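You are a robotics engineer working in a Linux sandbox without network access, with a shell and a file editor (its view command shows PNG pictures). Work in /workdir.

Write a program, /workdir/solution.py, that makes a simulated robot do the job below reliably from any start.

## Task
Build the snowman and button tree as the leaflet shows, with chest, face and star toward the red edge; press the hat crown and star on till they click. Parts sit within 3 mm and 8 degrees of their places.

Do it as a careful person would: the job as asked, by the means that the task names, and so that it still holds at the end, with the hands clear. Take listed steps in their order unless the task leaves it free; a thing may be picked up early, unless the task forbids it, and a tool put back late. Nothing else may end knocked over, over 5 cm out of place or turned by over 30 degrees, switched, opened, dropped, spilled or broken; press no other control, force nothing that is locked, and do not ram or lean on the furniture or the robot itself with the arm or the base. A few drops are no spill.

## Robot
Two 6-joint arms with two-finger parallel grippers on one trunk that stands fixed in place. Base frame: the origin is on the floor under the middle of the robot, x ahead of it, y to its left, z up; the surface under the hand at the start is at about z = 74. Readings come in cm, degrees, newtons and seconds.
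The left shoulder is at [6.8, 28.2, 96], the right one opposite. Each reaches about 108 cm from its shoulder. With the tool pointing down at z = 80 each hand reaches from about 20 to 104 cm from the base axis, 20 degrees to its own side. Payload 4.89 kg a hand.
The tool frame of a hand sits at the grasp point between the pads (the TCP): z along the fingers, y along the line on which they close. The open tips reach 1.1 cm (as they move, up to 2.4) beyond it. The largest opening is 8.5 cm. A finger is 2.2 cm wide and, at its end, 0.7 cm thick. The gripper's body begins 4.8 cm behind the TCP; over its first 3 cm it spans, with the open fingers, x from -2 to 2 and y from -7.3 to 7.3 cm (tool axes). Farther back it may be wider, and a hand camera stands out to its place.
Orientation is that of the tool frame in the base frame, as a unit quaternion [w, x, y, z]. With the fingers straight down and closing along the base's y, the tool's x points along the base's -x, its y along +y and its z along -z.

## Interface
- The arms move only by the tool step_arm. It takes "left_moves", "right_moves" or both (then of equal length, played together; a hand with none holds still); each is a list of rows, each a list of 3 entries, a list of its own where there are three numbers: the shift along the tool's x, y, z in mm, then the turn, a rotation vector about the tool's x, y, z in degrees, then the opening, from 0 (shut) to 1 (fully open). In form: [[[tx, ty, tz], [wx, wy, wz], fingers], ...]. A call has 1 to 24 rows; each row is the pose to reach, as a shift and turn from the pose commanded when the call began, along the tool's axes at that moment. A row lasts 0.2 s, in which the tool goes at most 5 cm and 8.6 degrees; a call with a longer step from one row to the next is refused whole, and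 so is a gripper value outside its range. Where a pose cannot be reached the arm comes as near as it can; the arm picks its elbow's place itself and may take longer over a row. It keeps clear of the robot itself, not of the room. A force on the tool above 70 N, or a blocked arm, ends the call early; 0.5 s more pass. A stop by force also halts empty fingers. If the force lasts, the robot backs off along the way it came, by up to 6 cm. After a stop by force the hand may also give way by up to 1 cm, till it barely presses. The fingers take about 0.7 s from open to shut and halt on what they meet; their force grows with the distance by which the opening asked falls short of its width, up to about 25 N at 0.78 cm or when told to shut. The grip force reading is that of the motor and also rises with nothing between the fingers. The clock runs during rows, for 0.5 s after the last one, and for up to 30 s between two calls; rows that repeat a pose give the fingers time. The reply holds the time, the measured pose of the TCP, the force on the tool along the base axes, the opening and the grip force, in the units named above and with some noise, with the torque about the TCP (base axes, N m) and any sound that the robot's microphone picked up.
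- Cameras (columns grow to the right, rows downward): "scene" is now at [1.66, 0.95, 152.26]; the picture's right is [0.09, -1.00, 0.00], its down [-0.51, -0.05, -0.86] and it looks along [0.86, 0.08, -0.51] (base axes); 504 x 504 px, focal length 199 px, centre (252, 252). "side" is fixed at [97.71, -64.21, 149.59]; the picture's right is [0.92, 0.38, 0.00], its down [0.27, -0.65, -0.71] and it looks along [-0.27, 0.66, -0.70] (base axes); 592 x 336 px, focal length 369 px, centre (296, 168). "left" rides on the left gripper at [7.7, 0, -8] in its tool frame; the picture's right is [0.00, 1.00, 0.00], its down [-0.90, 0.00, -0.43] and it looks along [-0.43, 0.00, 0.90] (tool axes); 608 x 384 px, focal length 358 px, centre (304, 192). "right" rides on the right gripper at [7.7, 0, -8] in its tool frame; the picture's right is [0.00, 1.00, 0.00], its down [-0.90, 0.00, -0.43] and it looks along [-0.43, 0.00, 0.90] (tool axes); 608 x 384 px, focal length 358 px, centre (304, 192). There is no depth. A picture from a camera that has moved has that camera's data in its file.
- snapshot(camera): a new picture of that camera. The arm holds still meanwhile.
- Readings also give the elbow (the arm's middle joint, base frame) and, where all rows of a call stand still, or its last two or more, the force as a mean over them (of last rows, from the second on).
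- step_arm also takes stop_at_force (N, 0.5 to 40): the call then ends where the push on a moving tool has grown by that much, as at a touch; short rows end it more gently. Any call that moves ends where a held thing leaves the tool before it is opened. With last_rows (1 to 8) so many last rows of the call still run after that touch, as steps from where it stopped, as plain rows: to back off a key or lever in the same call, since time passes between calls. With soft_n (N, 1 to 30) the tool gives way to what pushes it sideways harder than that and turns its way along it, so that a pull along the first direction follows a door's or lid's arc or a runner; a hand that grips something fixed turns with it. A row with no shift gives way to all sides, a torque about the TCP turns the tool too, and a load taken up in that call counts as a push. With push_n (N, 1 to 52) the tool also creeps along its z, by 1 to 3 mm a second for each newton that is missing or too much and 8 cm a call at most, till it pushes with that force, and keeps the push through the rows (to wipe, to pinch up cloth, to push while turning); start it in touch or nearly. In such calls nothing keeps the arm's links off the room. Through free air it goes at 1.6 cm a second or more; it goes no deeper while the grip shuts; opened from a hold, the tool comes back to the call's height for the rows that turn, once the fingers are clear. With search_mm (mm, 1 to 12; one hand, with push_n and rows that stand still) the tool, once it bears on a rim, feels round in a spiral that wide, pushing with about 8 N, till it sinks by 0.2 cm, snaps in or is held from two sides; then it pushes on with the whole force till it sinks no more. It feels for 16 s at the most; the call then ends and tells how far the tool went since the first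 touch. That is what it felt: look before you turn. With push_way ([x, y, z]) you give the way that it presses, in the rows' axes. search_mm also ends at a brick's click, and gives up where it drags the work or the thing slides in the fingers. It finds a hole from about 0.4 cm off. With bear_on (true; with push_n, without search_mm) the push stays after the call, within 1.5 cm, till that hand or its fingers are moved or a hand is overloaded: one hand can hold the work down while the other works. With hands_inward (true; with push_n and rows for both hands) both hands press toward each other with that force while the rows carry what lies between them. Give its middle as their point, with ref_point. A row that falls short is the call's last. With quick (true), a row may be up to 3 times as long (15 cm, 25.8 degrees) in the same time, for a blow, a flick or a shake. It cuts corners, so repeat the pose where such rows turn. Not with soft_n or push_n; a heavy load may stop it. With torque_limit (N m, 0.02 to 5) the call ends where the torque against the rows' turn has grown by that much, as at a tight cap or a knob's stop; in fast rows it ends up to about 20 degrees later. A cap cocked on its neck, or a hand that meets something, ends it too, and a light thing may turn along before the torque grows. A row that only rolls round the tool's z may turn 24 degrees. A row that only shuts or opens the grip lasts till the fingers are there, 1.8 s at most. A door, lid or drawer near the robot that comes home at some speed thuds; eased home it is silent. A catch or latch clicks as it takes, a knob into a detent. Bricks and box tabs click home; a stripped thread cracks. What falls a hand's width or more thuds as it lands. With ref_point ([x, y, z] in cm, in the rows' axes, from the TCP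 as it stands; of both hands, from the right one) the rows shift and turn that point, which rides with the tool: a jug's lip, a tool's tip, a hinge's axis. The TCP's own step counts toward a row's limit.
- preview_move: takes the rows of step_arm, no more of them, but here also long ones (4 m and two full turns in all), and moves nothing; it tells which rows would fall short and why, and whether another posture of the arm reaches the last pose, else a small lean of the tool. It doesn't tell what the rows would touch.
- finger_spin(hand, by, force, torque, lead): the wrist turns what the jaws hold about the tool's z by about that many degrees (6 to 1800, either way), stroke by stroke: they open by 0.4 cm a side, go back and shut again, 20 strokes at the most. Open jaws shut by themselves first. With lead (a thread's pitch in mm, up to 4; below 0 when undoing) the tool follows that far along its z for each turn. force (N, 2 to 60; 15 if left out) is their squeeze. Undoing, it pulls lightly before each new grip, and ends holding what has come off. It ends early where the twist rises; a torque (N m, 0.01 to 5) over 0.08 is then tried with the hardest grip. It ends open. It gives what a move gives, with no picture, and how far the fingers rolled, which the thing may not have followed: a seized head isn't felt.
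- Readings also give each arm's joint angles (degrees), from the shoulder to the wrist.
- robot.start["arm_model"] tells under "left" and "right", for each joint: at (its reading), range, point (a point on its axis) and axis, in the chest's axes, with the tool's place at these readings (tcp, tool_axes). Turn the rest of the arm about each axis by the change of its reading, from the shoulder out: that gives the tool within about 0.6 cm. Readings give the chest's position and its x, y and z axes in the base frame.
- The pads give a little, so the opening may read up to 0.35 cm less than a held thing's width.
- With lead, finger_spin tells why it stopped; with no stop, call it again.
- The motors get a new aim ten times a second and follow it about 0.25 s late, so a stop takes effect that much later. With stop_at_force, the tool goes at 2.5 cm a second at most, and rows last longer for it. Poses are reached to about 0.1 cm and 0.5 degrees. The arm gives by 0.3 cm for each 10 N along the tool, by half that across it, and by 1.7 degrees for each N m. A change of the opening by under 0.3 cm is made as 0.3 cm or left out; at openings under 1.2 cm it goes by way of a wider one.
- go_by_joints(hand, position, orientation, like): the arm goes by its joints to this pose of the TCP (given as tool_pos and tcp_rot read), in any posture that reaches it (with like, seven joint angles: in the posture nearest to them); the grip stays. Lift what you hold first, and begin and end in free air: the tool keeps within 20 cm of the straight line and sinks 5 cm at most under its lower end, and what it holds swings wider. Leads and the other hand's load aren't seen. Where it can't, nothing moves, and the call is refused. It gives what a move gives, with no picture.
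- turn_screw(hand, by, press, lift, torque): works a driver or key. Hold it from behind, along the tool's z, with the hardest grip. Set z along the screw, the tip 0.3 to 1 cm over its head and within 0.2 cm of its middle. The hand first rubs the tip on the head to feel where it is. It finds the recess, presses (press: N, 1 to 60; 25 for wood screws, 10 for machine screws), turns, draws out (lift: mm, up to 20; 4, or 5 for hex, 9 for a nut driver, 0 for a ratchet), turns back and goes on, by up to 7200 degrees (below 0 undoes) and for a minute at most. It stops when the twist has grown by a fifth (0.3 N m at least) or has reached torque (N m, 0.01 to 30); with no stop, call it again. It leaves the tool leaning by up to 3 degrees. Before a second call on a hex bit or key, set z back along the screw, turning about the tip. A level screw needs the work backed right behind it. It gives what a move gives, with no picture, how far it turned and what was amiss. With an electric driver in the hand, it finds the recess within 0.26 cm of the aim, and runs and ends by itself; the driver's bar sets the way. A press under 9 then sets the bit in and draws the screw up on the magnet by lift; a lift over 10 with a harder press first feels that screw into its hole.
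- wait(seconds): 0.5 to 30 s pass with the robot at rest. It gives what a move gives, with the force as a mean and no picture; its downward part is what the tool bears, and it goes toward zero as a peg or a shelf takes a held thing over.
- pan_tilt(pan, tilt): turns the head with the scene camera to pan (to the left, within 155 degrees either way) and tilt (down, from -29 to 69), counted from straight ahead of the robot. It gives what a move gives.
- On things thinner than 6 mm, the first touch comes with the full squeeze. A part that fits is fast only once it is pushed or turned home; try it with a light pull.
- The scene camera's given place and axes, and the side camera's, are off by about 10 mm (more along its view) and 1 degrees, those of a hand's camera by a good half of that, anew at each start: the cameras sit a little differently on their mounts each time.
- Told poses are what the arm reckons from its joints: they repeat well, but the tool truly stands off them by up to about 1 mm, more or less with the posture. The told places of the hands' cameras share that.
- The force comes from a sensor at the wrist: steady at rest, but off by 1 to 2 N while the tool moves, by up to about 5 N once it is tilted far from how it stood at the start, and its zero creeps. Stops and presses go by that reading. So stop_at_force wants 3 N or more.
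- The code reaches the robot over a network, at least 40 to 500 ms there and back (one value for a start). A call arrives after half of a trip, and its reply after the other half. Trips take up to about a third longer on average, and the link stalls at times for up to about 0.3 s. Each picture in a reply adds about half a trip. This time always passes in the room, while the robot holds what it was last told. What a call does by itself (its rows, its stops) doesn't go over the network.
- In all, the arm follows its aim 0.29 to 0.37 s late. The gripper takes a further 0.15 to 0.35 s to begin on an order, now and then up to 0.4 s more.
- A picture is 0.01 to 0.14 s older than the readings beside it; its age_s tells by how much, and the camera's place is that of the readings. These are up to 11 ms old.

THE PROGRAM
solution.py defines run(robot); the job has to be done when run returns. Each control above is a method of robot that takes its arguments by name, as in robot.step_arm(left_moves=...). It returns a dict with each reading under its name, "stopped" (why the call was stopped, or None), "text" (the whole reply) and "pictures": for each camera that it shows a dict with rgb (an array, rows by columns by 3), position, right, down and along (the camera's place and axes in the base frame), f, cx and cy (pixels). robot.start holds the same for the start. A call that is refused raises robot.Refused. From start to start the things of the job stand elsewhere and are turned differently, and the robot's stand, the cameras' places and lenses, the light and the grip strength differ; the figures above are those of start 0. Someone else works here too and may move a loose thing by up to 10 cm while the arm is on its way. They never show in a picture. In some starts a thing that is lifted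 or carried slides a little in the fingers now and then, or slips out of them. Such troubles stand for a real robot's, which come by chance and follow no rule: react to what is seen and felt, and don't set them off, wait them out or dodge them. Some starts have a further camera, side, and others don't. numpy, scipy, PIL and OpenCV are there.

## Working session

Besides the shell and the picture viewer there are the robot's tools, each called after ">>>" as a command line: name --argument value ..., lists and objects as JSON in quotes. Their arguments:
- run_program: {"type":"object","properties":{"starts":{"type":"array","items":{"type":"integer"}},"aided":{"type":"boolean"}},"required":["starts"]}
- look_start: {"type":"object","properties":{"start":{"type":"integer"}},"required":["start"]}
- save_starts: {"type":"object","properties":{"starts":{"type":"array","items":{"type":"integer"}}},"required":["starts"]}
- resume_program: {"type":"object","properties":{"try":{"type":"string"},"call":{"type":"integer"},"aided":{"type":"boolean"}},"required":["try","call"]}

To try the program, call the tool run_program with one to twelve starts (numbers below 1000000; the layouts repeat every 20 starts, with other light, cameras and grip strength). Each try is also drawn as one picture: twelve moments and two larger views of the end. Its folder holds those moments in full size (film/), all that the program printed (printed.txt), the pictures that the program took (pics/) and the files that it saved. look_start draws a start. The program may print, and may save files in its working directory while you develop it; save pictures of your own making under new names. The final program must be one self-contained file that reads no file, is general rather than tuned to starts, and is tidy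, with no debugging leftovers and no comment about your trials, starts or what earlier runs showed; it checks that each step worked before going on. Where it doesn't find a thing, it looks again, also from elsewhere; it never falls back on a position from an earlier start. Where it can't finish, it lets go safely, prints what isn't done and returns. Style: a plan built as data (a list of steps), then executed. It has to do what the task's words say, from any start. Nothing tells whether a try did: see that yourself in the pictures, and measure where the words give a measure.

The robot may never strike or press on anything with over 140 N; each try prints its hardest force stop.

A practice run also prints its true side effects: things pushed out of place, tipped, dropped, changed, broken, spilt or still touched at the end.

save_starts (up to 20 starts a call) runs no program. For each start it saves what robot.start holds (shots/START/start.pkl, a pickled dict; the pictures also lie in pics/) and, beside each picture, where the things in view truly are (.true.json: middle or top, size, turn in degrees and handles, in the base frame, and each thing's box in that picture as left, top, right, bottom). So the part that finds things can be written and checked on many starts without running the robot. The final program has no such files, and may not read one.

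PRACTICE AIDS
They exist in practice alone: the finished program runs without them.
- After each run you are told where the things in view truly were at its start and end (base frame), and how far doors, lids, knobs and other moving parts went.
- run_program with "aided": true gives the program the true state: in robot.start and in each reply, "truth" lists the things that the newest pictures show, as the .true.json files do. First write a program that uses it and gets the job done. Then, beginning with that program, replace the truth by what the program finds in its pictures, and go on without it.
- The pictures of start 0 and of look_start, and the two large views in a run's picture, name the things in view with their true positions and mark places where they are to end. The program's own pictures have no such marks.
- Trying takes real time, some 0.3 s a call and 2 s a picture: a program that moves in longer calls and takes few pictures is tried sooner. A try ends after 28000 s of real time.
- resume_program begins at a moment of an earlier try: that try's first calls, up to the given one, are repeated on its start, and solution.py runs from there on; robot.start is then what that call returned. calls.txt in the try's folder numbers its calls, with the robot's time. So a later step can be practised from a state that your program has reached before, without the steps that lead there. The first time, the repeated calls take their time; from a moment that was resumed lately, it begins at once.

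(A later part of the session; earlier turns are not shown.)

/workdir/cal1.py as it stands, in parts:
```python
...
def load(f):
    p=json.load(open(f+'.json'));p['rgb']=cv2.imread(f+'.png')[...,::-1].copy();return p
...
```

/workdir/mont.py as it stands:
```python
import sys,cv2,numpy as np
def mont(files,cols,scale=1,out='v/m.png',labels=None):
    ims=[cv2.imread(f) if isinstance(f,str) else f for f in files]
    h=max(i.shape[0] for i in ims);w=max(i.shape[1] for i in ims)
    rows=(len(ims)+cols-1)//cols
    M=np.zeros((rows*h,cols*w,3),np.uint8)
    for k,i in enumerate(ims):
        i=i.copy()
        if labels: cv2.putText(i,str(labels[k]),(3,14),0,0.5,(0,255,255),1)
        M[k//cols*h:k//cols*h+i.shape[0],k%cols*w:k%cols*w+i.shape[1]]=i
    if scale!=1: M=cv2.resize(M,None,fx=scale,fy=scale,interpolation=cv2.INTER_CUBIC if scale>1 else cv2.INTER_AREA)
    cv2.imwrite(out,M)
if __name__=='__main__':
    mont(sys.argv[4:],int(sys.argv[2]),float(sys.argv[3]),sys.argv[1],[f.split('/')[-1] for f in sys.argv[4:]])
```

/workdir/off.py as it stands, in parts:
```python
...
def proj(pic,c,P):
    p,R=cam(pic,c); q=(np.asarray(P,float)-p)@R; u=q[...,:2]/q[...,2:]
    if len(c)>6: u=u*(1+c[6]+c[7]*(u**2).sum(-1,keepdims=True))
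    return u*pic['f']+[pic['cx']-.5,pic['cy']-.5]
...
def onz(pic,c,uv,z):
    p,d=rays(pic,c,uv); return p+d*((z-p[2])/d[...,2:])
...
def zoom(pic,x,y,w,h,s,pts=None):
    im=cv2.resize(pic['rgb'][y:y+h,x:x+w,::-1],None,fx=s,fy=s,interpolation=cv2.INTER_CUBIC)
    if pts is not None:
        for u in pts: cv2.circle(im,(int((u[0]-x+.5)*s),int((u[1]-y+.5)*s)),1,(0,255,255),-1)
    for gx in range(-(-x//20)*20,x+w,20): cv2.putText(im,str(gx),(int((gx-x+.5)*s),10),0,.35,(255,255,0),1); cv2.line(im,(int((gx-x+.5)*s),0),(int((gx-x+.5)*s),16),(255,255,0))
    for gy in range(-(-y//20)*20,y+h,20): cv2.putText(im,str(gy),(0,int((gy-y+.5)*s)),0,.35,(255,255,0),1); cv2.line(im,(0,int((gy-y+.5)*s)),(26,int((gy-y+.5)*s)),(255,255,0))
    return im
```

>>> run_program --starts '[1,8,12,14]' --aided true

```text
start 1: the program ran to its end; ended at 52 s after 32 calls; force stops 0; side effects: none; picture: runs/006_start1/film.png
truly, at the start (base frame, cm): snow board middle [58.7, -1.5, 82.6], turned -84.0 degrees; large snowball middle [54.3, 24.9, 76.7], turned -88.0 degrees; snowman chest middle [63.5, 25.2, 76.3], turned -88.0 degrees; scarf ring middle [44.8, 33.1, 75.0], turned -88.0 degrees; snowman head middle [44.8, 16.1, 76.0], turned -88.0 degrees; hat brim middle [54.6, 16.4, 74.9], turned -88.0 degrees; hat band middle [63.2, 33.7, 74.9], turned -88.0 degrees; tree trunk middle [54.5, -20.7, 75.6], turned -90.0 degrees; widest green tree button middle [54.5, -29.2, 75.0], turned -90.0 degrees; widest teal tree button middle [45.3, -20.7, 75.0], turned -90.0 degrees; large green tree button middle [71.4, -18.2, 74.5], turned 125.0 degrees; large teal tree button middle [45.3, -37.7, 75.0], turned -90.0 degrees; medium green tree button middle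 [83.7, -24.7, 74.5], turned 6.0 degrees; medium teal tree button middle [54.5, -37.7, 75.0], turned -90.0 degrees; small green tree button middle [45.3, -29.2, 75.0], turned -90.0 degrees; small teal tree button middle [63.8, 16.7, 75.0], turned -88.0 degrees
truly, at the end (base frame, cm): snow board middle [58.7, -1.5, 82.6], turned -84.0 degrees; large snowball middle [54.3, 24.9, 76.7], turned -88.0 degrees; snowman chest middle [63.5, 25.2, 76.3], turned -88.0 degrees; scarf ring middle [44.8, 33.1, 75.0], turned -88.0 degrees; snowman head middle [44.8, 16.1, 76.0], turned -88.0 degrees; hat brim middle [54.6, 16.4, 74.9], turned -88.0 degrees; hat band middle [63.2, 33.7, 74.9], turned -88.0 degrees; tree trunk middle [54.5, -20.7, 75.6], turned -90.0 degrees; widest green tree button middle [54.5, -29.2, 75.0], turned -90.0 degrees; widest teal tree button middle [45.3, -20.7, 75.0], turned -90.0 degrees; large green tree button middle [71.4, -18.2, 74.5], turned 125.0 degrees; large teal tree button middle [45.3, -37.7, 75.0], turned -90.0 degrees; medium green tree button middle [83.7, -24.7, 74.5], turned 6.0 degrees; medium teal tree button middle [54.5, -37.7, 75.0], turned -90.0 degrees; small green tree button middle [45.3, -29.2, 75.0], turned -90.0 degrees; small teal tree button middle [63.8, 16.7, 75.0], turned -88.0 degrees

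start 8: the program ran to its end; ended at 46 s after 32 calls; force stops 0; side effects: none; picture: runs/006_start8/film.png
truly, at the start (base frame, cm): snow board middle [53.1, -0.9, 82.6], turned 177.0 degrees; large snowball middle [54.0, 23.4, 76.7], turned -83.0 degrees; snowman chest middle [64.2, 21.2, 76.3], turned -1.0 degrees; scarf ring middle [43.9, 30.7, 75.0], turned -83.0 degrees; snowman head middle [45.3, 13.7, 76.0], turned -83.0 degrees; hat brim middle [55.1, 14.9, 74.9], turned -83.0 degrees; hat band middle [63.8, 31.4, 74.9], turned 103.0 degrees; tree trunk middle [54.5, -20.7, 75.6], turned -90.0 degrees; widest green tree button middle [54.5, -29.2, 75.0], turned -90.0 degrees; widest teal tree button middle [45.3, -20.7, 75.0], turned -90.0 degrees; large green tree button middle [64.5, -26.3, 75.0], turned 25.0 degrees; large teal tree button middle [45.3, -37.7, 75.0], turned -90.0 degrees; medium green tree button middle [75.8, -20.6, 74.5], turned -11.0 degrees; medium teal tree button middle [54.5, -37.7, 75.0], turned -90.0 degrees; small green tree button middle [45.3, -29.2, 75.0], turned -90.0 degrees; small teal tree button middle [64.9, 14.4, 75.0], turned 88.0 degrees
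truly, at the end (base frame, cm): snow board middle [53.1, -0.9, 82.6], turned 177.0 degrees; large snowball middle [54.0, 23.4, 76.7], turned -83.0 degrees; snowman chest middle [64.2, 21.2, 76.3], turned -1.0 degrees; scarf ring middle [43.9, 30.7, 75.0], turned -83.0 degrees; snowman head middle [45.3, 13.7, 76.0], turned -83.0 degrees; hat brim middle [55.1, 14.9, 74.9], turned -83.0 degrees; hat band middle [63.8, 31.4, 74.9], turned 103.0 degrees; tree trunk middle [54.5, -20.7, 75.6], turned -90.0 degrees; widest green tree button middle [54.5, -29.2, 75.0], turned -90.0 degrees; widest teal tree button middle [45.3, -20.7, 75.0], turned -90.0 degrees; large green tree button middle [64.5, -26.3, 75.0], turned 25.0 degrees; large teal tree button middle [45.3, -37.7, 75.0], turned -90.0 degrees; medium green tree button middle [75.8, -20.6, 74.5], turned -11.0 degrees; medium teal tree button middle [54.5, -37.7, 75.0], turned -90.0 degrees; small green tree button middle [45.3, -29.2, 75.0], turned -90.0 degrees; small teal tree button middle [64.9, 14.4, 75.0], turned 88.0 degrees

start 12: the program ran to its end; ended at 45 s after 32 calls; force stops 0; side effects: none; picture: runs/006_start12/film.png
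truly, at the start (base frame, cm): snow board middle [56.4, -2.2, 82.6], turned 5.0 degrees; large snowball middle [53.7, 24.7, 76.7], turned -93.0 degrees; snowman chest middle [62.9, 24.3, 76.3], turned -93.0 degrees; scarf ring middle [44.9, 33.6, 75.0], turned -93.0 degrees; snowman head middle [43.5, 16.6, 76.0], turned -93.0 degrees; hat brim middle [53.4, 16.2, 74.9], turned -93.0 degrees; hat band middle [63.3, 32.8, 74.9], turned -93.0 degrees; tree trunk middle [53.8, -19.9, 75.6], turned -99.0 degrees; widest green tree button middle [52.5, -28.3, 75.0], turned -99.0 degrees; widest teal tree button middle [44.7, -18.5, 75.0], turned -99.0 degrees; large green tree button middle [73.4, -14.6, 74.5], turned -135.0 degrees; large teal tree button middle [42.0, -35.3, 75.0], turned -99.0 degrees; medium green tree button middle [72.9, -24.6, 74.5], turned -171.0 degrees; medium teal tree button middle [51.1, -36.7, 75.0], turned -99.0 degrees; small green tree button middle [43.4, -26.9, 75.0], turned -99.0 degrees; small teal tree button middle [64.9, 12.6, 75.0], turned -120.0 degrees
truly, at the end (base frame, cm): snow board middle [56.4, -2.2, 82.6], turned 5.0 degrees; large snowball middle [53.7, 24.7, 76.7], turned -93.0 degrees; snowman chest middle [62.9, 24.3, 76.3], turned -93.0 degrees; scarf ring middle [44.9, 33.6, 75.0], turned -93.0 degrees; snowman head middle [43.5, 16.6, 76.0], turned -93.0 degrees; hat brim middle [53.4, 16.2, 74.9], turned -93.0 degrees; hat band middle [63.3, 32.8, 74.9], turned -93.0 degrees; tree trunk middle [53.8, -19.9, 75.6], turned -99.0 degrees; widest green tree button middle [52.5, -28.3, 75.0], turned -99.0 degrees; widest teal tree button middle [44.7, -18.5, 75.0], turned -99.0 degrees; large green tree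 button middle [73.4, -14.6, 74.5], turned -135.0 degrees; large teal tree button middle [42.0, -35.3, 75.0], turned -99.0 degrees; medium green tree button middle [72.9, -24.6, 74.5], turned -171.0 degrees; medium teal tree button middle [51.1, -36.7, 75.0], turned -99.0 degrees; small green tree button middle [43.4, -26.9, 75.0], turned -99.0 degrees; small teal tree button middle [64.9, 12.6, 75.0], turned -120.0 degrees

start 14: the program ran to its end; ended at 51 s after 32 calls; force stops 0; side effects: none; picture: runs/006_start14/film.png
truly, at the start (base frame, cm): snow board middle [55.7, -1.2, 82.6], turned 25.0 degrees; large snowball middle [55.5, 23.9, 76.7], turned -91.0 degrees; snowman chest middle [64.7, 23.8, 76.3], turned -91.0 degrees; scarf ring middle [46.4, 32.5, 75.0], turned -91.0 degrees; snowman head middle [45.6, 15.5, 76.0], turned -91.0 degrees; hat brim middle [55.4, 15.4, 74.9], turned -91.0 degrees; hat band middle [64.8, 32.3, 74.9], turned -91.0 degrees; tree trunk middle [53.2, -19.9, 75.6], turned -94.0 degrees; widest green tree button middle [52.6, -28.4, 75.0], turned -94.0 degrees; widest teal tree button middle [44.0, -19.3, 75.0], turned -94.0 degrees; large green tree button middle [76.9, -14.3, 74.5], turned 7.0 degrees; large teal tree button middle [42.9, -36.3, 75.0], turned -94.0 degrees; medium green tree button middle [64.1, -39.4, 75.0], turned -5.0 degrees; medium teal tree button middle [52.1, -36.9, 75.0], turned -94.0 degrees; small green tree button middle [43.5, -27.8, 75.0], turned -94.0 degrees; small teal tree button middle [67.9, 12.5, 75.0], turned -62.0 degrees
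truly, at the end (base frame, cm): snow board middle [55.7, -1.2, 82.6], turned 25.0 degrees; large snowball middle [55.5, 23.9, 76.7], turned -91.0 degrees; snowman chest middle [64.7, 23.8, 76.3], turned -91.0 degrees; scarf ring middle [46.4, 32.5, 75.0], turned -91.0 degrees; snowman head middle [45.6, 15.5, 76.0], turned -91.0 degrees; hat brim middle [55.4, 15.4, 74.9], turned -91.0 degrees; hat band middle [64.8, 32.3, 74.9], turned -91.0 degrees; tree trunk middle [53.2, -19.9, 75.6], turned -94.0 degrees; widest green tree button middle [52.6, -28.4, 75.0], turned -94.0 degrees; widest teal tree button middle [44.0, -19.3, 75.0], turned -94.0 degrees; large green tree button middle [76.9, -14.3, 74.5], turned 7.0 degrees; large teal tree button middle [42.9, -36.3, 75.0], turned -94.0 degrees; medium green tree button middle [64.1, -39.4, 75.0], turned -5.0 degrees; medium teal tree button middle [52.1, -36.9, 75.0], turned -94.0 degrees; small green tree button middle [43.5, -27.8, 75.0], turned -94.0 degrees; small teal tree button middle [67.9, 12.5, 75.0], turned -62.0 degrees
```

```bash
cd /workdir; cat > m3.py <<'E'
from off import *
import glob
ims=[];lab=[]
def crops(p,tag):
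    hsv=cv2.cvtColor(p['rgb'],cv2.COLOR_RGB2HSV)
    m=((hsv[...,0]>14)&(hsv[...,0]<30)&(hsv[...,1]>185)&(hsv[...,2]>70)).astype(np.uint8)
    n,l,st,ce=cv2.connectedComponentsWithStats(m)
    if n<2: return
    k=1+np.argmax(st[1:,4])
    if st[k,4]<650: return
    r=int(np.sqrt(st[k,4])*1.1);x,y=ce[k].astype(int)
    if x<r or y<r or x+r>608 or y+r>384: return
    ims.append(cv2.resize(p['rgb'][y-r:y+r,x-r:x+r,::-1],(260,260),interpolation=cv2.INTER_CUBIC));lab.append(tag)
for s in (1,8,12,14):
    log,T=pickle.load(open(f'runs/006_start{s}/log2.pkl','rb'))
    for i,l in enumerate(log): crops(l[2],f'{s}:{i}')
for i,l in enumerate(pickle.load(open('runs/004_start0/log2.pkl','rb'))): crops(l[1],f'0:{i}')
print(len(ims));mont(ims[:24],6,1,'v/a.png',lab)
E
python3 m3.py
```

```text
6
```

View /workdir/v/a.png

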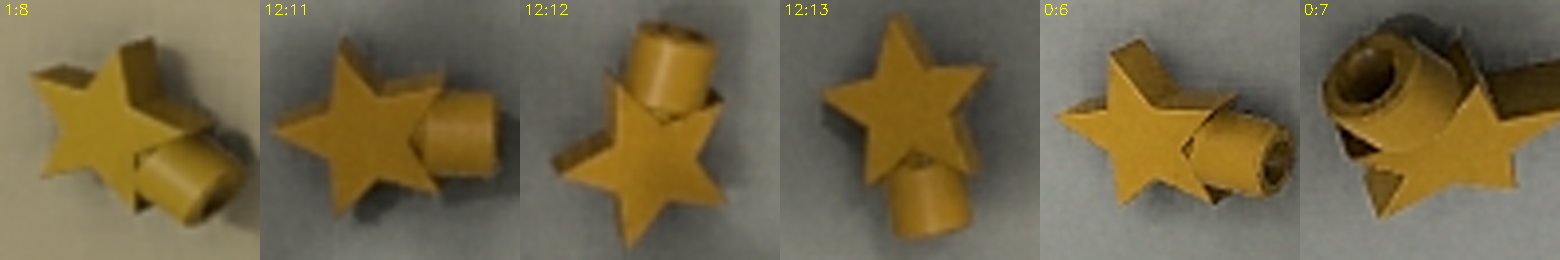

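```bash
cd /workdir; cat > m1.py <<'E'
from off import *
l3=pickle.load(open('runs/003_start0/log2.pkl','rb'));Q=[l[2]['pictures'].get('left') for l in l3]
mont([zoom(Q[1],110,155,90,125,4),zoom(Q[3],215,0,140,70,4),zoom(Q[27],100,155,230,130,2),zoom(Q[1],360,70,85,65,6),zoom(Q[5],225,140,100,80,5),zoom(Q[22],185,155,100,110,4)],3,1,'v/a.png')
E
python3 m1.py
```

```text
(no output)
```

View /workdir/v/a.png

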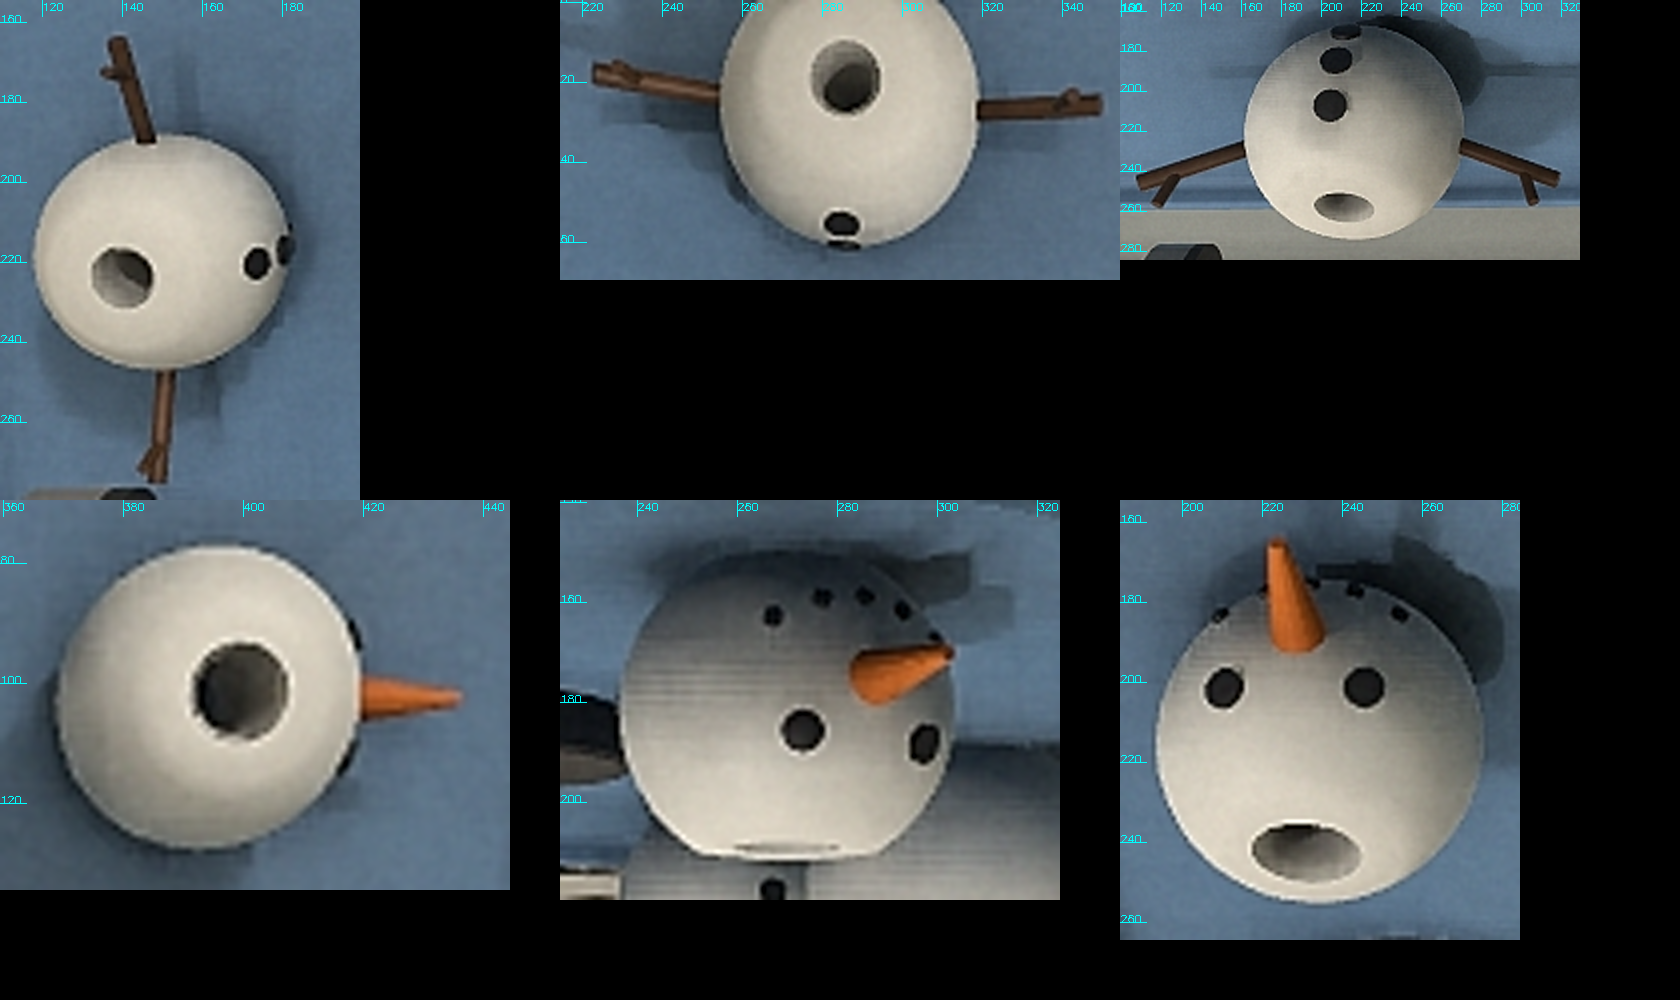

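```bash
cd /workdir && ls && cat lib0.py && cat off.py && cat mont.py
```

```text
c0.npy
cal0.py
cal1.py
ex.py
lib0.py
m1.py
m2.py
m3.py
mont.py
off.py
pics
runs
shots
solution.py
start0
v
import numpy as np, cv2, pickle
from scipy.spatial.transform import Rotation as Rot
def qR(q): return Rot.from_quat([q[1],q[2],q[3],q[0]]).as_matrix()
def Rq(R):
    x,y,z,w=Rot.from_matrix(R).as_quat(); return [float(w),float(x),float(y),float(z)]
def Rz(a): return Rot.from_euler('z',a,degrees=True).as_matrix()
def Ry(a): return Rot.from_euler('y',a,degrees=True).as_matrix()
def Rx(a): return Rot.from_euler('x',a,degrees=True).as_matrix()
DOWN=np.diag([-1.,1,-1])
class Arm:
    def __init__(s,robot,side):
        s.r=robot;s.side=side;s.sync(robot.start);s.g=1.0
    def sync(s,rep):
        s.p=np.array(rep[s.side+'_tool_pos']);s.R=qR(rep[s.side+'_tcp_rot'])
    def go(s,p=None,R=None,g=None,step=4.0,hold=0,**kw):
        p=s.p if p is None else np.array(p,float);R=s.R if R is None else R
        if g is not None: s.g=g
        p0,R0=s.p,s.R
        rv=Rot.from_matrix(R0.T@R).as_rotvec()
        n=max(1,int(np.ceil(max(np.linalg.norm(p-p0)/step,np.degrees(np.linalg.norm(rv))/8))))
        poses=[(p0+(p-p0)*k/n,R0@Rot.from_rotvec(rv*k/n).as_matrix()) for k in range(1,n+1)]
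        poses+=[poses[-1]]*hold
        while poses:
            ch,poses=poses[:24],poses[24:]
            rows=[[list(map(float,10*s.R.T@(a-s.p))),list(map(float,np.degrees(Rot.from_matrix(s.R.T@b).as_rotvec()))),s.g] for a,b in ch]
            rep=s.r.step_arm(**{s.side+'_moves':rows},**kw)
            s.p,s.R=ch[-1]
            if rep['stopped']:
                print('STOP',rep['stopped']); s.sync(rep); break
        s.rep=rep
        return rep
    def look(s,target,dist,R):
        along=R@np.array([-0.4315,0,0.9021])
        cam=np.array(target)-dist*along
        return s.go(cam-R@np.array([7.7,0,-8]),R)
    def snap(s):
        return s.r.snapshot(camera=s.side)
import numpy as np, cv2, pickle, json
from scipy.spatial.transform import Rotation as Rot
from scipy.optimize import least_squares
from scipy.ndimage import map_coordinates, gaussian_filter1d
from mont import mont
def cam(pic,c=np.zeros(8)):
    R=np.array([pic['right'],pic['down'],pic['along']],float).T
    R=Rot.from_matrix(R).as_matrix()
    return np.array(pic['position'])+R@c[:3], R@Rot.from_rotvec(np.radians(c[3:6])).as_matrix()
def proj(pic,c,P):
    p,R=cam(pic,c); q=(np.asarray(P,float)-p)@R; u=q[...,:2]/q[...,2:]
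    if len(c)>6: u=u*(1+c[6]+c[7]*(u**2).sum(-1,keepdims=True))
    return u*pic['f']+[pic['cx']-.5,pic['cy']-.5]
def rays(pic,c,uv):
    p,R=cam(pic,c); u=(np.array(uv,float)-[pic['cx']-.5,pic['cy']-.5])/pic['f']
    d=np.concatenate([u,np.ones(u.shape[:-1]+(1,))],-1)@R.T
    return p,d
def onz(pic,c,uv,z):
    p,d=rays(pic,c,uv); return p+d*((z-p[2])/d[...,2:])
def tri(obs,c):
    A=np.zeros((3,3));b=np.zeros(3)
    for pic,uv in obs:
        p,d=rays(pic,c,uv);d/=np.linalg.norm(d);M=np.eye(3)-np.outer(d,d);A+=M;b+=M@p
    X=np.linalg.solve(A,b); return X,[np.round(proj(p,c,X)-uv,1) for p,uv in obs]
def lathe(prof,n=48):
    a=np.arange(n)*2*np.pi/n
    return np.concatenate([np.c_[r*np.cos(a),r*np.sin(a),np.full(n,z)] for r,z in prof])
def ball(r,h): return lathe([(np.sqrt(r*r-z*z),z+h/2) for z in np.linspace(-h/2,h/2,13)])
def disc(r,h,c=.1): return lathe([(r-c,0),(r,c),(r,h-c),(r-c,h)])
def contour(pic,c,P,n=64):
    u=proj(pic,c,P); idx=cv2.convexHull(u.astype(np.float32),returnPoints=False)[:,0]; idx=np.r_[idx,idx[0]]
    d=np.diff(u[idx],axis=0); L=np.linalg.norm(d,axis=1); s=np.r_[0,np.cumsum(L)]
    t=(np.arange(n)+.5)/n*s[-1]; k=np.searchsorted(s,t)-1; w=((t-s[k])/L[k])[:,None]
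    X=P[idx[k]]*(1-w)+P[idx[k+1]]*w; N=np.c_[d[k,1],-d[k,0]]/L[k,None]
    return X,N
def edges(pic,u,N,reach):
    t=np.arange(-reach-2,reach+2.01,.5); S=u[:,None]+N[:,None]*t[None,:,None]
    im=pic['rgb'].astype(np.float32)
    v=cv2.remap(im,S[...,0].astype(np.float32),S[...,1].astype(np.float32),cv2.INTER_LINEAR)
    g=np.linalg.norm(gaussian_filter1d(v,1.6,axis=1,order=1),axis=2)
    k=np.argmax((g*np.exp(-(t/reach)**2/2))[:,4:-4],1)+4; i=np.arange(len(u))
    a,b,cc=g[i,k-1],g[i,k],g[i,k+1]; off=np.clip((a-cc)/(2*(a-2*b+cc)-1e-6),-1,1)
    ok=(u[:,0]>6)&(u[:,0]<im.shape[1]-6)&(u[:,1]>6)&(u[:,1]<im.shape[0]-6)&(b>1.5)
    return u+N*(t[k]+off*.5)[:,None],ok
def zoom(pic,x,y,w,h,s,pts=None):
    im=cv2.resize(pic['rgb'][y:y+h,x:x+w,::-1],None,fx=s,fy=s,interpolation=cv2.INTER_CUBIC)
    if pts is not None:
        for u in pts: cv2.circle(im,(int((u[0]-x+.5)*s),int((u[1]-y+.5)*s)),1,(0,255,255),-1)
    for gx in range(-(-x//20)*20,x+w,20): cv2.putText(im,str(gx),(int((gx-x+.5)*s),10),0,.35,(255,255,0),1); cv2.line(im,(int((gx-x+.5)*s),0),(int((gx-x+.5)*s),16),(255,255,0))
    for gy in range(-(-y//20)*20,y+h,20): cv2.putText(im,str(gy),(0,int((gy-y+.5)*s)),0,.35,(255,255,0),1); cv2.line(im,(0,int((gy-y+.5)*s)),(26,int((gy-y+.5)*s)),(255,255,0))
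    return im
import sys,cv2,numpy as np
def mont(files,cols,scale=1,out='v/m.png',labels=None):
    ims=[cv2.imread(f) if isinstance(f,str) else f for f in files]
    h=max(i.shape[0] for i in ims);w=max(i.shape[1] for i in ims)
    rows=(len(ims)+cols-1)//cols
    M=np.zeros((rows*h,cols*w,3),np.uint8)
    for k,i in enumerate(ims):
        i=i.copy()
        if labels: cv2.putText(i,str(labels[k]),(3,14),0,0.5,(0,255,255),1)
        M[k//cols*h:k//cols*h+i.shape[0],k%cols*w:k%cols*w+i.shape[1]]=i
    if scale!=1: M=cv2.resize(M,None,fx=scale,fy=scale,interpolation=cv2.INTER_CUBIC if scale>1 else cv2.INTER_AREA)
    cv2.imwrite(out,M)
if __name__=='__main__':
    mont(sys.argv[4:],int(sys.argv[2]),float(sys.argv[3]),sys.argv[1],[f.split('/')[-1] for f in sys.argv[4:]])
```

```bash
cd /workdir && cat ex.py; ls runs runs/*|head -120
```

```text
def run(robot):
    A={'l':Arm(robot,'left'),'r':Arm(robot,'right')}
    log=[];T={t['name']:t for t in robot.start['truth']}
    def S(a,tag):
        r=a.snap(); log.append((tag,a.side,r['pictures'][a.side],a.rep))
    Ro=lambda psi,th:Rz(psi)@Ry(th)@DOWN
    def view(a,t,d,psi,th,tag):
        a.look(t,d,Ro(psi,th));S(a,tag)
        if np.linalg.norm(a.p-a.rep[a.side+'_tool_pos'])>.5: print('short',tag,psi,th);a.sync(a.rep)
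    b=np.array(T['snow board']['centre']);b[2]=80
    L,Rr=A['l'],A['r']
    view(L,np.array(T['large snowball']['centre'])+[6,0,0],40,0,15,'tray')
    view(Rr,np.array(T['widest green tree button']['centre']),38,0,20,'tray')
    view(Rr,np.array(T['widest green tree button']['centre'])+[20,3,0],38,0,5,'back')
    for a,s in ((Rr,-1),(L,1)):
        for psi,th in ((0,-15),(0,15),(s*60,20),(s*130,30)): view(a,b,32,psi,th,'board')
        a.go([50,28*s,108],Ro(s*60,10));a.go(R=DOWN)
    for psi,th in ((0,20),(-80,15),(80,15)):
        view(Rr,[75,-33,75],36,psi,th,'s');
    pickle.dump((log,T),open('log2.pkl','wb'))
runs:
002_start0
003_start0
004_start0
005_start17
006_start1
006_start12
006_start14
006_start8

runs/002_start0:
calls.txt
film
film.png
pics
printed.txt
solution.py

runs/003_start0:
calls.txt
film
film.png
log2.pkl
pics
printed.txt
solution.py

runs/004_start0:
calls.txt
film
film.png
log2.pkl
pics
printed.txt
solution.py

runs/005_start17:
calls.txt
film
film.png
log2.pkl
pics
printed.txt
solution.py

runs/006_start1:
calls.txt
film
film.png
log2.pkl
pics
printed.txt
solution.py

runs/006_start12:
calls.txt
film
film.png
log2.pkl
pics
printed.txt
solution.py

runs/006_start14:
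calls.txt
film
film.png
log2.pkl
pics
printed.txt
solution.py

runs/006_start8:
calls.txt
film
film.png
log2.pkl
pics
printed.txt
solution.py
```

View /workdir/runs/006_start12/film.png

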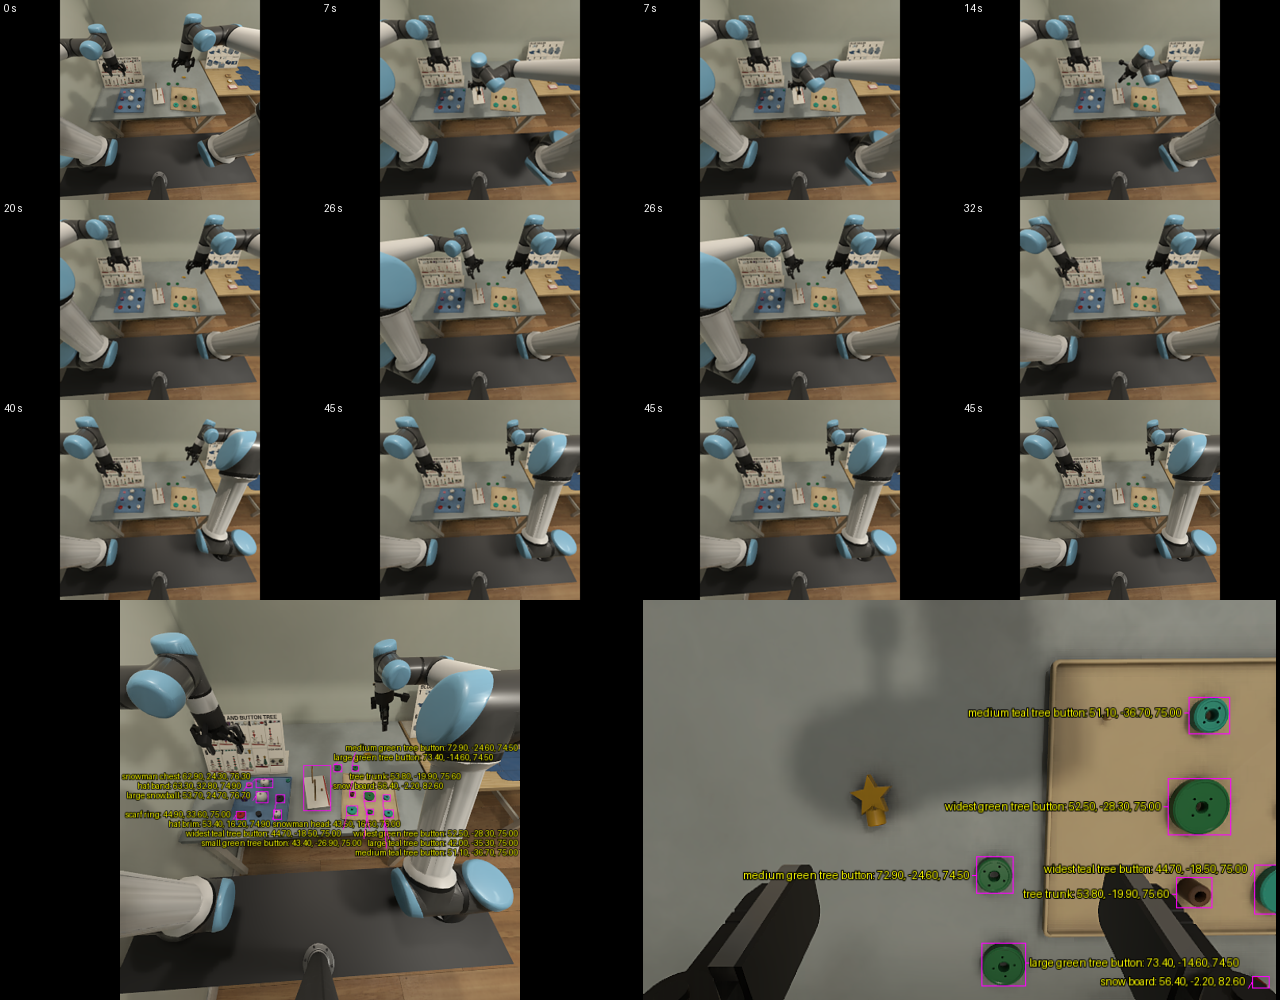

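```bash
cd /workdir && cat runs/005_start17/solution.py | sed -n 36,200p; python -c "
import pickle
s=pickle.load(open('shots/0/start.pkl','rb'))
for k,v in s.items():
    if k in('pictures',): print(k,{c:{a:(b if a!='rgb' else b.shape) for a,b in p.items()} for c,p in v.items()})
    elif k=='text': pass
    else: print(k,v)
"
```

```text
    def snap(s):
        return s.r.snapshot(camera=s.side)
def tip(gap): return 2.4-5.715*(1-np.sqrt(1-(gap/11.43-.109)**2))
def run(robot):
    A={'l':Arm(robot,'left'),'r':Arm(robot,'right')}
    log=[];T={}
    def upd(rep):
        for t in rep.get('truth',[]): T[t['name']]=t
    upd(robot.start)
    def S(a,tag):
        r=a.snap(); upd(r); log.append((tag,r['pictures'][a.side]))
    def say(tag,a):
        r=a.rep;print(' ',tag,r['t'],r[a.side+'_tool_pos'],r[a.side+'_wrist_force'],r[a.side+'_finger_gap'],r[a.side+'_gripper_force'],[l for l in r['text'].split('\n') if l.split(':')[0] not in r or 'sound' in l or 'heard' in l],[k for k in r if 'sound' in k])
    Ro=lambda psi,th:Rz(psi)@Ry(th)@DOWN
    psi={'l':130,'r':-130}
    for k,a in A.items():
        a.go([50,28 if k=='l' else -28,105],Ro(psi[k]/2,15));a.go(R=Ro(psi[k],30))
    sb=np.array(T['large snowball']['centre']);hd=np.array(T['hat brim']['centre']);sc=np.array(T['scarf ring']['centre'])
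    T['crown']={'centre':list(sc-(sb-hd))}
    seq=[('tree trunk','r',1,2.2,2.2,.3),('large snowball','l',0,5.4,4.4,1.3),('snowman chest','l',0,4.4,3.7,1.0),('scarf ring','l',0,4,1,.15),('snowman head','l',0,3.6,3,.6),('hat brim','l',0,4.2,.9,.15),('hat band','l',0,2.7,.9,.15),('crown','l',0,2.6,2,.3)]
    seq+=[(n+' tree button','r',1,d,1.1,.15) for n,d in (('widest green',5.4),('widest teal',5),('large teal',4),('medium teal',3.2),('small green',2.7))]
    top=[76,76]
    for n,k,rod,d,h,low in seq:
        a=A[k];c=np.array(T[n]['centre']);c[2]=74.5
        if n=='snowman head': c[:2]+=Rz(T[n]['yaw'])[:2,1]*.65
        R=Ro(psi[k],30)
        corner=R@[-1.1,0,tip(d)];off=-corner+[0,0,low]+Rz(psi[k])@[.15,0,0]
        print(n)
        a.go([*(c+off)[:2],100],R,g=min(1,(d+1.5)/8.5));say('over',a)
        a.go(c+off+[0,0,2]);a.go(c+off,stop_at_force=8);say('down',a)
        a.go(g=0);say('shut',a);S(a,n+' grip')
        a.go([*(c+off)[:2],98]);say('up',a)
        b=T['snow board'];tp=np.array(b['centre'])+Rz(b['yaw'])@[(-5.6,5.6)[rod],1.2,0];tp[2]=(91.2,88.4)[rod]
        a.go([*(tp+off)[:2],98]);S(a,n+' over');say('carried',a)
        a.go(tp+off+[0,0,.4]);
        a.go(tp+off-[0,0,1.2],step=.4,stop_at_force=5);say('enter',a)
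        if a.rep['stopped'] and n!='crown': S(a,n+' stuck')
        z=max(top[rod]+.1,tp[2]-12.5)
        if n=='crown':
            for dz in (0.3,.1,-.1,-.3,-.6):
                a.go([*(tp+off)[:2],top[rod]+off[2]+dz],hold=3);say('press',a)
        else: a.go([*(tp+off)[:2],z+off[2]],step=1,stop_at_force=8);say('seat',a)
        S(a,n+' seated')
        a.go(g=min(1,(d+1.5)/8.5));say('open',a)
        a.go([*(tp+off)[:2],98]);top[rod]+=h;say('away',a)
        if n in('tree trunk','crown'): a.go([50,28 if k=='l' else -28,105])
        S(a,n+' after');print('   ',T.get(n),T['snow board']['centre'],T['snow board']['yaw'])
    pickle.dump(log,open('log2.pkl','wb'))
stopped None
t 0.0
left_tool_pos [69.14, 32.43, 104.27]
left_tcp_rot [0.0, 0.0, 1.0, 0.0]
left_wrist_force [0.0, 0.0, 0.0]
left_torque [0.0, 0.0, 0.0]
left_finger_gap 8.52
left_gripper_force 0.0
left_joint angles [-3.5, 19.2, 0.0, 82.0, 101.3, 90.0, -3.5]
left_elbow [20.01, 42.2, 136.1]
right_tool_pos [65.22, -27.28, 106.12]
right_tcp_rot [0.001, 0.0, 1.0, -0.002]
right_wrist_force [0.0, 0.0, 0.0]
right_torque [0.0, 0.0, 0.0]
right_finger_gap 8.52
right_gripper_force 0.0
right_joint angles [1.3, 14.9, 0.0, 85.0, 100.0, 90.2, 1.3]
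right_elbow [16.91, -41.0, 137.11]
chest position [-0.0, -0.01, 96.0]
chest axes [[1.0, 0.0, 0.0], [0.0, 1.0, 0.0], [0.0, 0.0, 1.0]]
head pan, tilt [5.3, 30.8]
pictures {'scene': {'position': array([  1.66,   0.95, 152.26]), 'right': array([ 0.0922, -0.9957,  0.    ]), 'down': array([-0.5103, -0.0472, -0.8587]), 'along': array([ 0.8551,  0.0791, -0.5125]), 'f': 199.1, 'cx': 252.0, 'cy': 252.0, 'age_s': 0.025, 'rgb': (504, 504, 3)}, 'right': {'position': array([ 57.58, -27.21, 114.13]), 'right': array([-9.0e-04,  1.0e+00, -2.7e-03]), 'down': array([0.9018, 0.002 , 0.4322]), 'along': array([ 0.4322, -0.002 , -0.9018]), 'f': 358.4, 'cx': 304.0, 'cy': 192.0, 'age_s': 0.04, 'rgb': (384, 608, 3)}, 'left': {'position': array([ 61.44,  32.51, 112.27]), 'right': array([-3.e-04,  1.e+00,  4.e-04]), 'down': array([9.021e-01, 1.000e-04, 4.315e-01]), 'along': array([ 4.315e-01,  4.000e-04, -9.021e-01]), 'f': 358.4, 'cx': 304.0, 'cy': 192.0, 'age_s': 0.035, 'rgb': (384, 608, 3)}, 'side': {'position': array([ 97.71, -64.21, 149.59]), 'right': array([0.9241, 0.3821, 0.    ]), 'down': array([ 0.2683, -0.6488, -0.7121]), 'along': array([-0.2721,  0.6581, -0.7021]), 'f': 368.8, 'cx': 296.0, 'cy': 168.0, 'age_s': 0.04, 'rgb': (336, 592, 3)}}
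arm_model {'left': {'at': [-3.51, 19.23, 0.0, 82.04, 101.28, 89.99, -3.51], 'range': [[-170.0, 170.0], [-95.0, 112.0], [0.0, 0.0], [2.0, 164.0], [-66.0, 273.0], [-170.0, 170.0], [-175.0, 175.0]], 'point': [[6.0, 42.0, 0.0], [6.85, 28.23, 0.0], [6.85, 28.23, 0.0], [20.01, 42.16, 40.13], [58.39, 44.51, 32.47], [59.16, 31.83, 32.47], [69.15, 32.44, 22.47]], 'axis': [[0.0, 0.0, -1.0], [-0.0612, 0.9981, 0.0], [0.0, 0.0, 0.0], [-0.0612, 0.9981, 0.0], [0.0612, -0.9981, 0.0], [0.9981, 0.0612, 0.0002], [-0.0002, 0.0002, 1.0]], 'slides': [False, False, False, False, False, False, False], 'tcp': [69.15, 32.44, 8.26], 'tool_axes': [[-1.0, 0.0, -0.0002], [0.0, 1.0, -0.0002], [0.0002, -0.0002, -1.0]]}, 'right': {'at': [1.34, 14.9, 0.0, 85.05, 100.01, 90.17, 1.3], 'range': [[-170.0, 170.0], [-95.0, 112.0], [0.0, 0.0], [2.0, 164.0], [-66.0, 273.0], [-170.0, 170.0], [-175.0, 175.0]], 'point': [[6.0, -42.0, 0.0], [5.68, -28.2, 0.0], [5.68, -28.2, 0.0], [16.91, -41.04, 41.07], [55.51, -40.14, 34.3], [55.21, -27.44, 34.3], [65.22, -27.24, 24.31]], 'axis': [[0.0, 0.0, 1.0], [-0.0234, 0.9997, 0.0], [0.0, 0.0, 0.0], [-0.0234, 0.9997, 0.0], [0.0234, -0.9997, 0.0], [-0.9997, -0.0234, -0.001], [0.0011, -0.0029, -1.0]], 'slides': [False, False, False, False, False, False, False], 'tcp': [65.23, -27.28, 10.1], 'tool_axes': [[-1.0, -0.0007, -0.0011], [-0.0007, 1.0, -0.0029], [0.0011, -0.0029, -1.0]]}}
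```

```bash
cd /workdir && ls runs/002_start0/pics; cat > m4.py <<'E'
from off import *
import json
L,T=pickle.load(open('runs/006_start12/log2.pkl','rb'))
Z=[]
for i in (11,12,13):
    pic=L[i][2]
    u=proj(pic,np.array([0,0,0,0,0,0.]),[83,-30,75])
    im=pic['rgb'].astype(int)
    m=((im[...,0]>1.25*im[...,1])&(im[...,2]<.35*im[...,0])&(im[...,0]>70)).astype(np.uint8)
    n,lab,st,ce=cv2.connectedComponentsWithStats(m);k=1+np.argmax(st[1:,4]);x,y=ce[k].astype(int);print(i,x,y,onz(pic,np.zeros(6),ce[k],75))
    Z.append(zoom(pic,x-35,y-35,70,70,6))
mont(Z,3,1,'v/a.png')
E
python m4.py
```

```text
000_left.json
000_left.png
000_right.json
000_right.png
000_scene.json
000_scene.png
000_side.json
000_side.png
003_left.json
003_left.png
006_left.json
006_left.png
008_left.json
008_left.png
010_left.json
010_left.png
012_left.json
012_left.png
015_left.json
015_left.png
017_left.json
017_left.png
021_right.json
021_right.png
023_right.json
023_right.png
11 291 269 [ 83.00372954 -34.09363519  75.        ]
12 378 213 [ 83.03780277 -33.72744537  75.        ]
13 220 193 [ 83.39122704 -34.24517098  75.        ]
```

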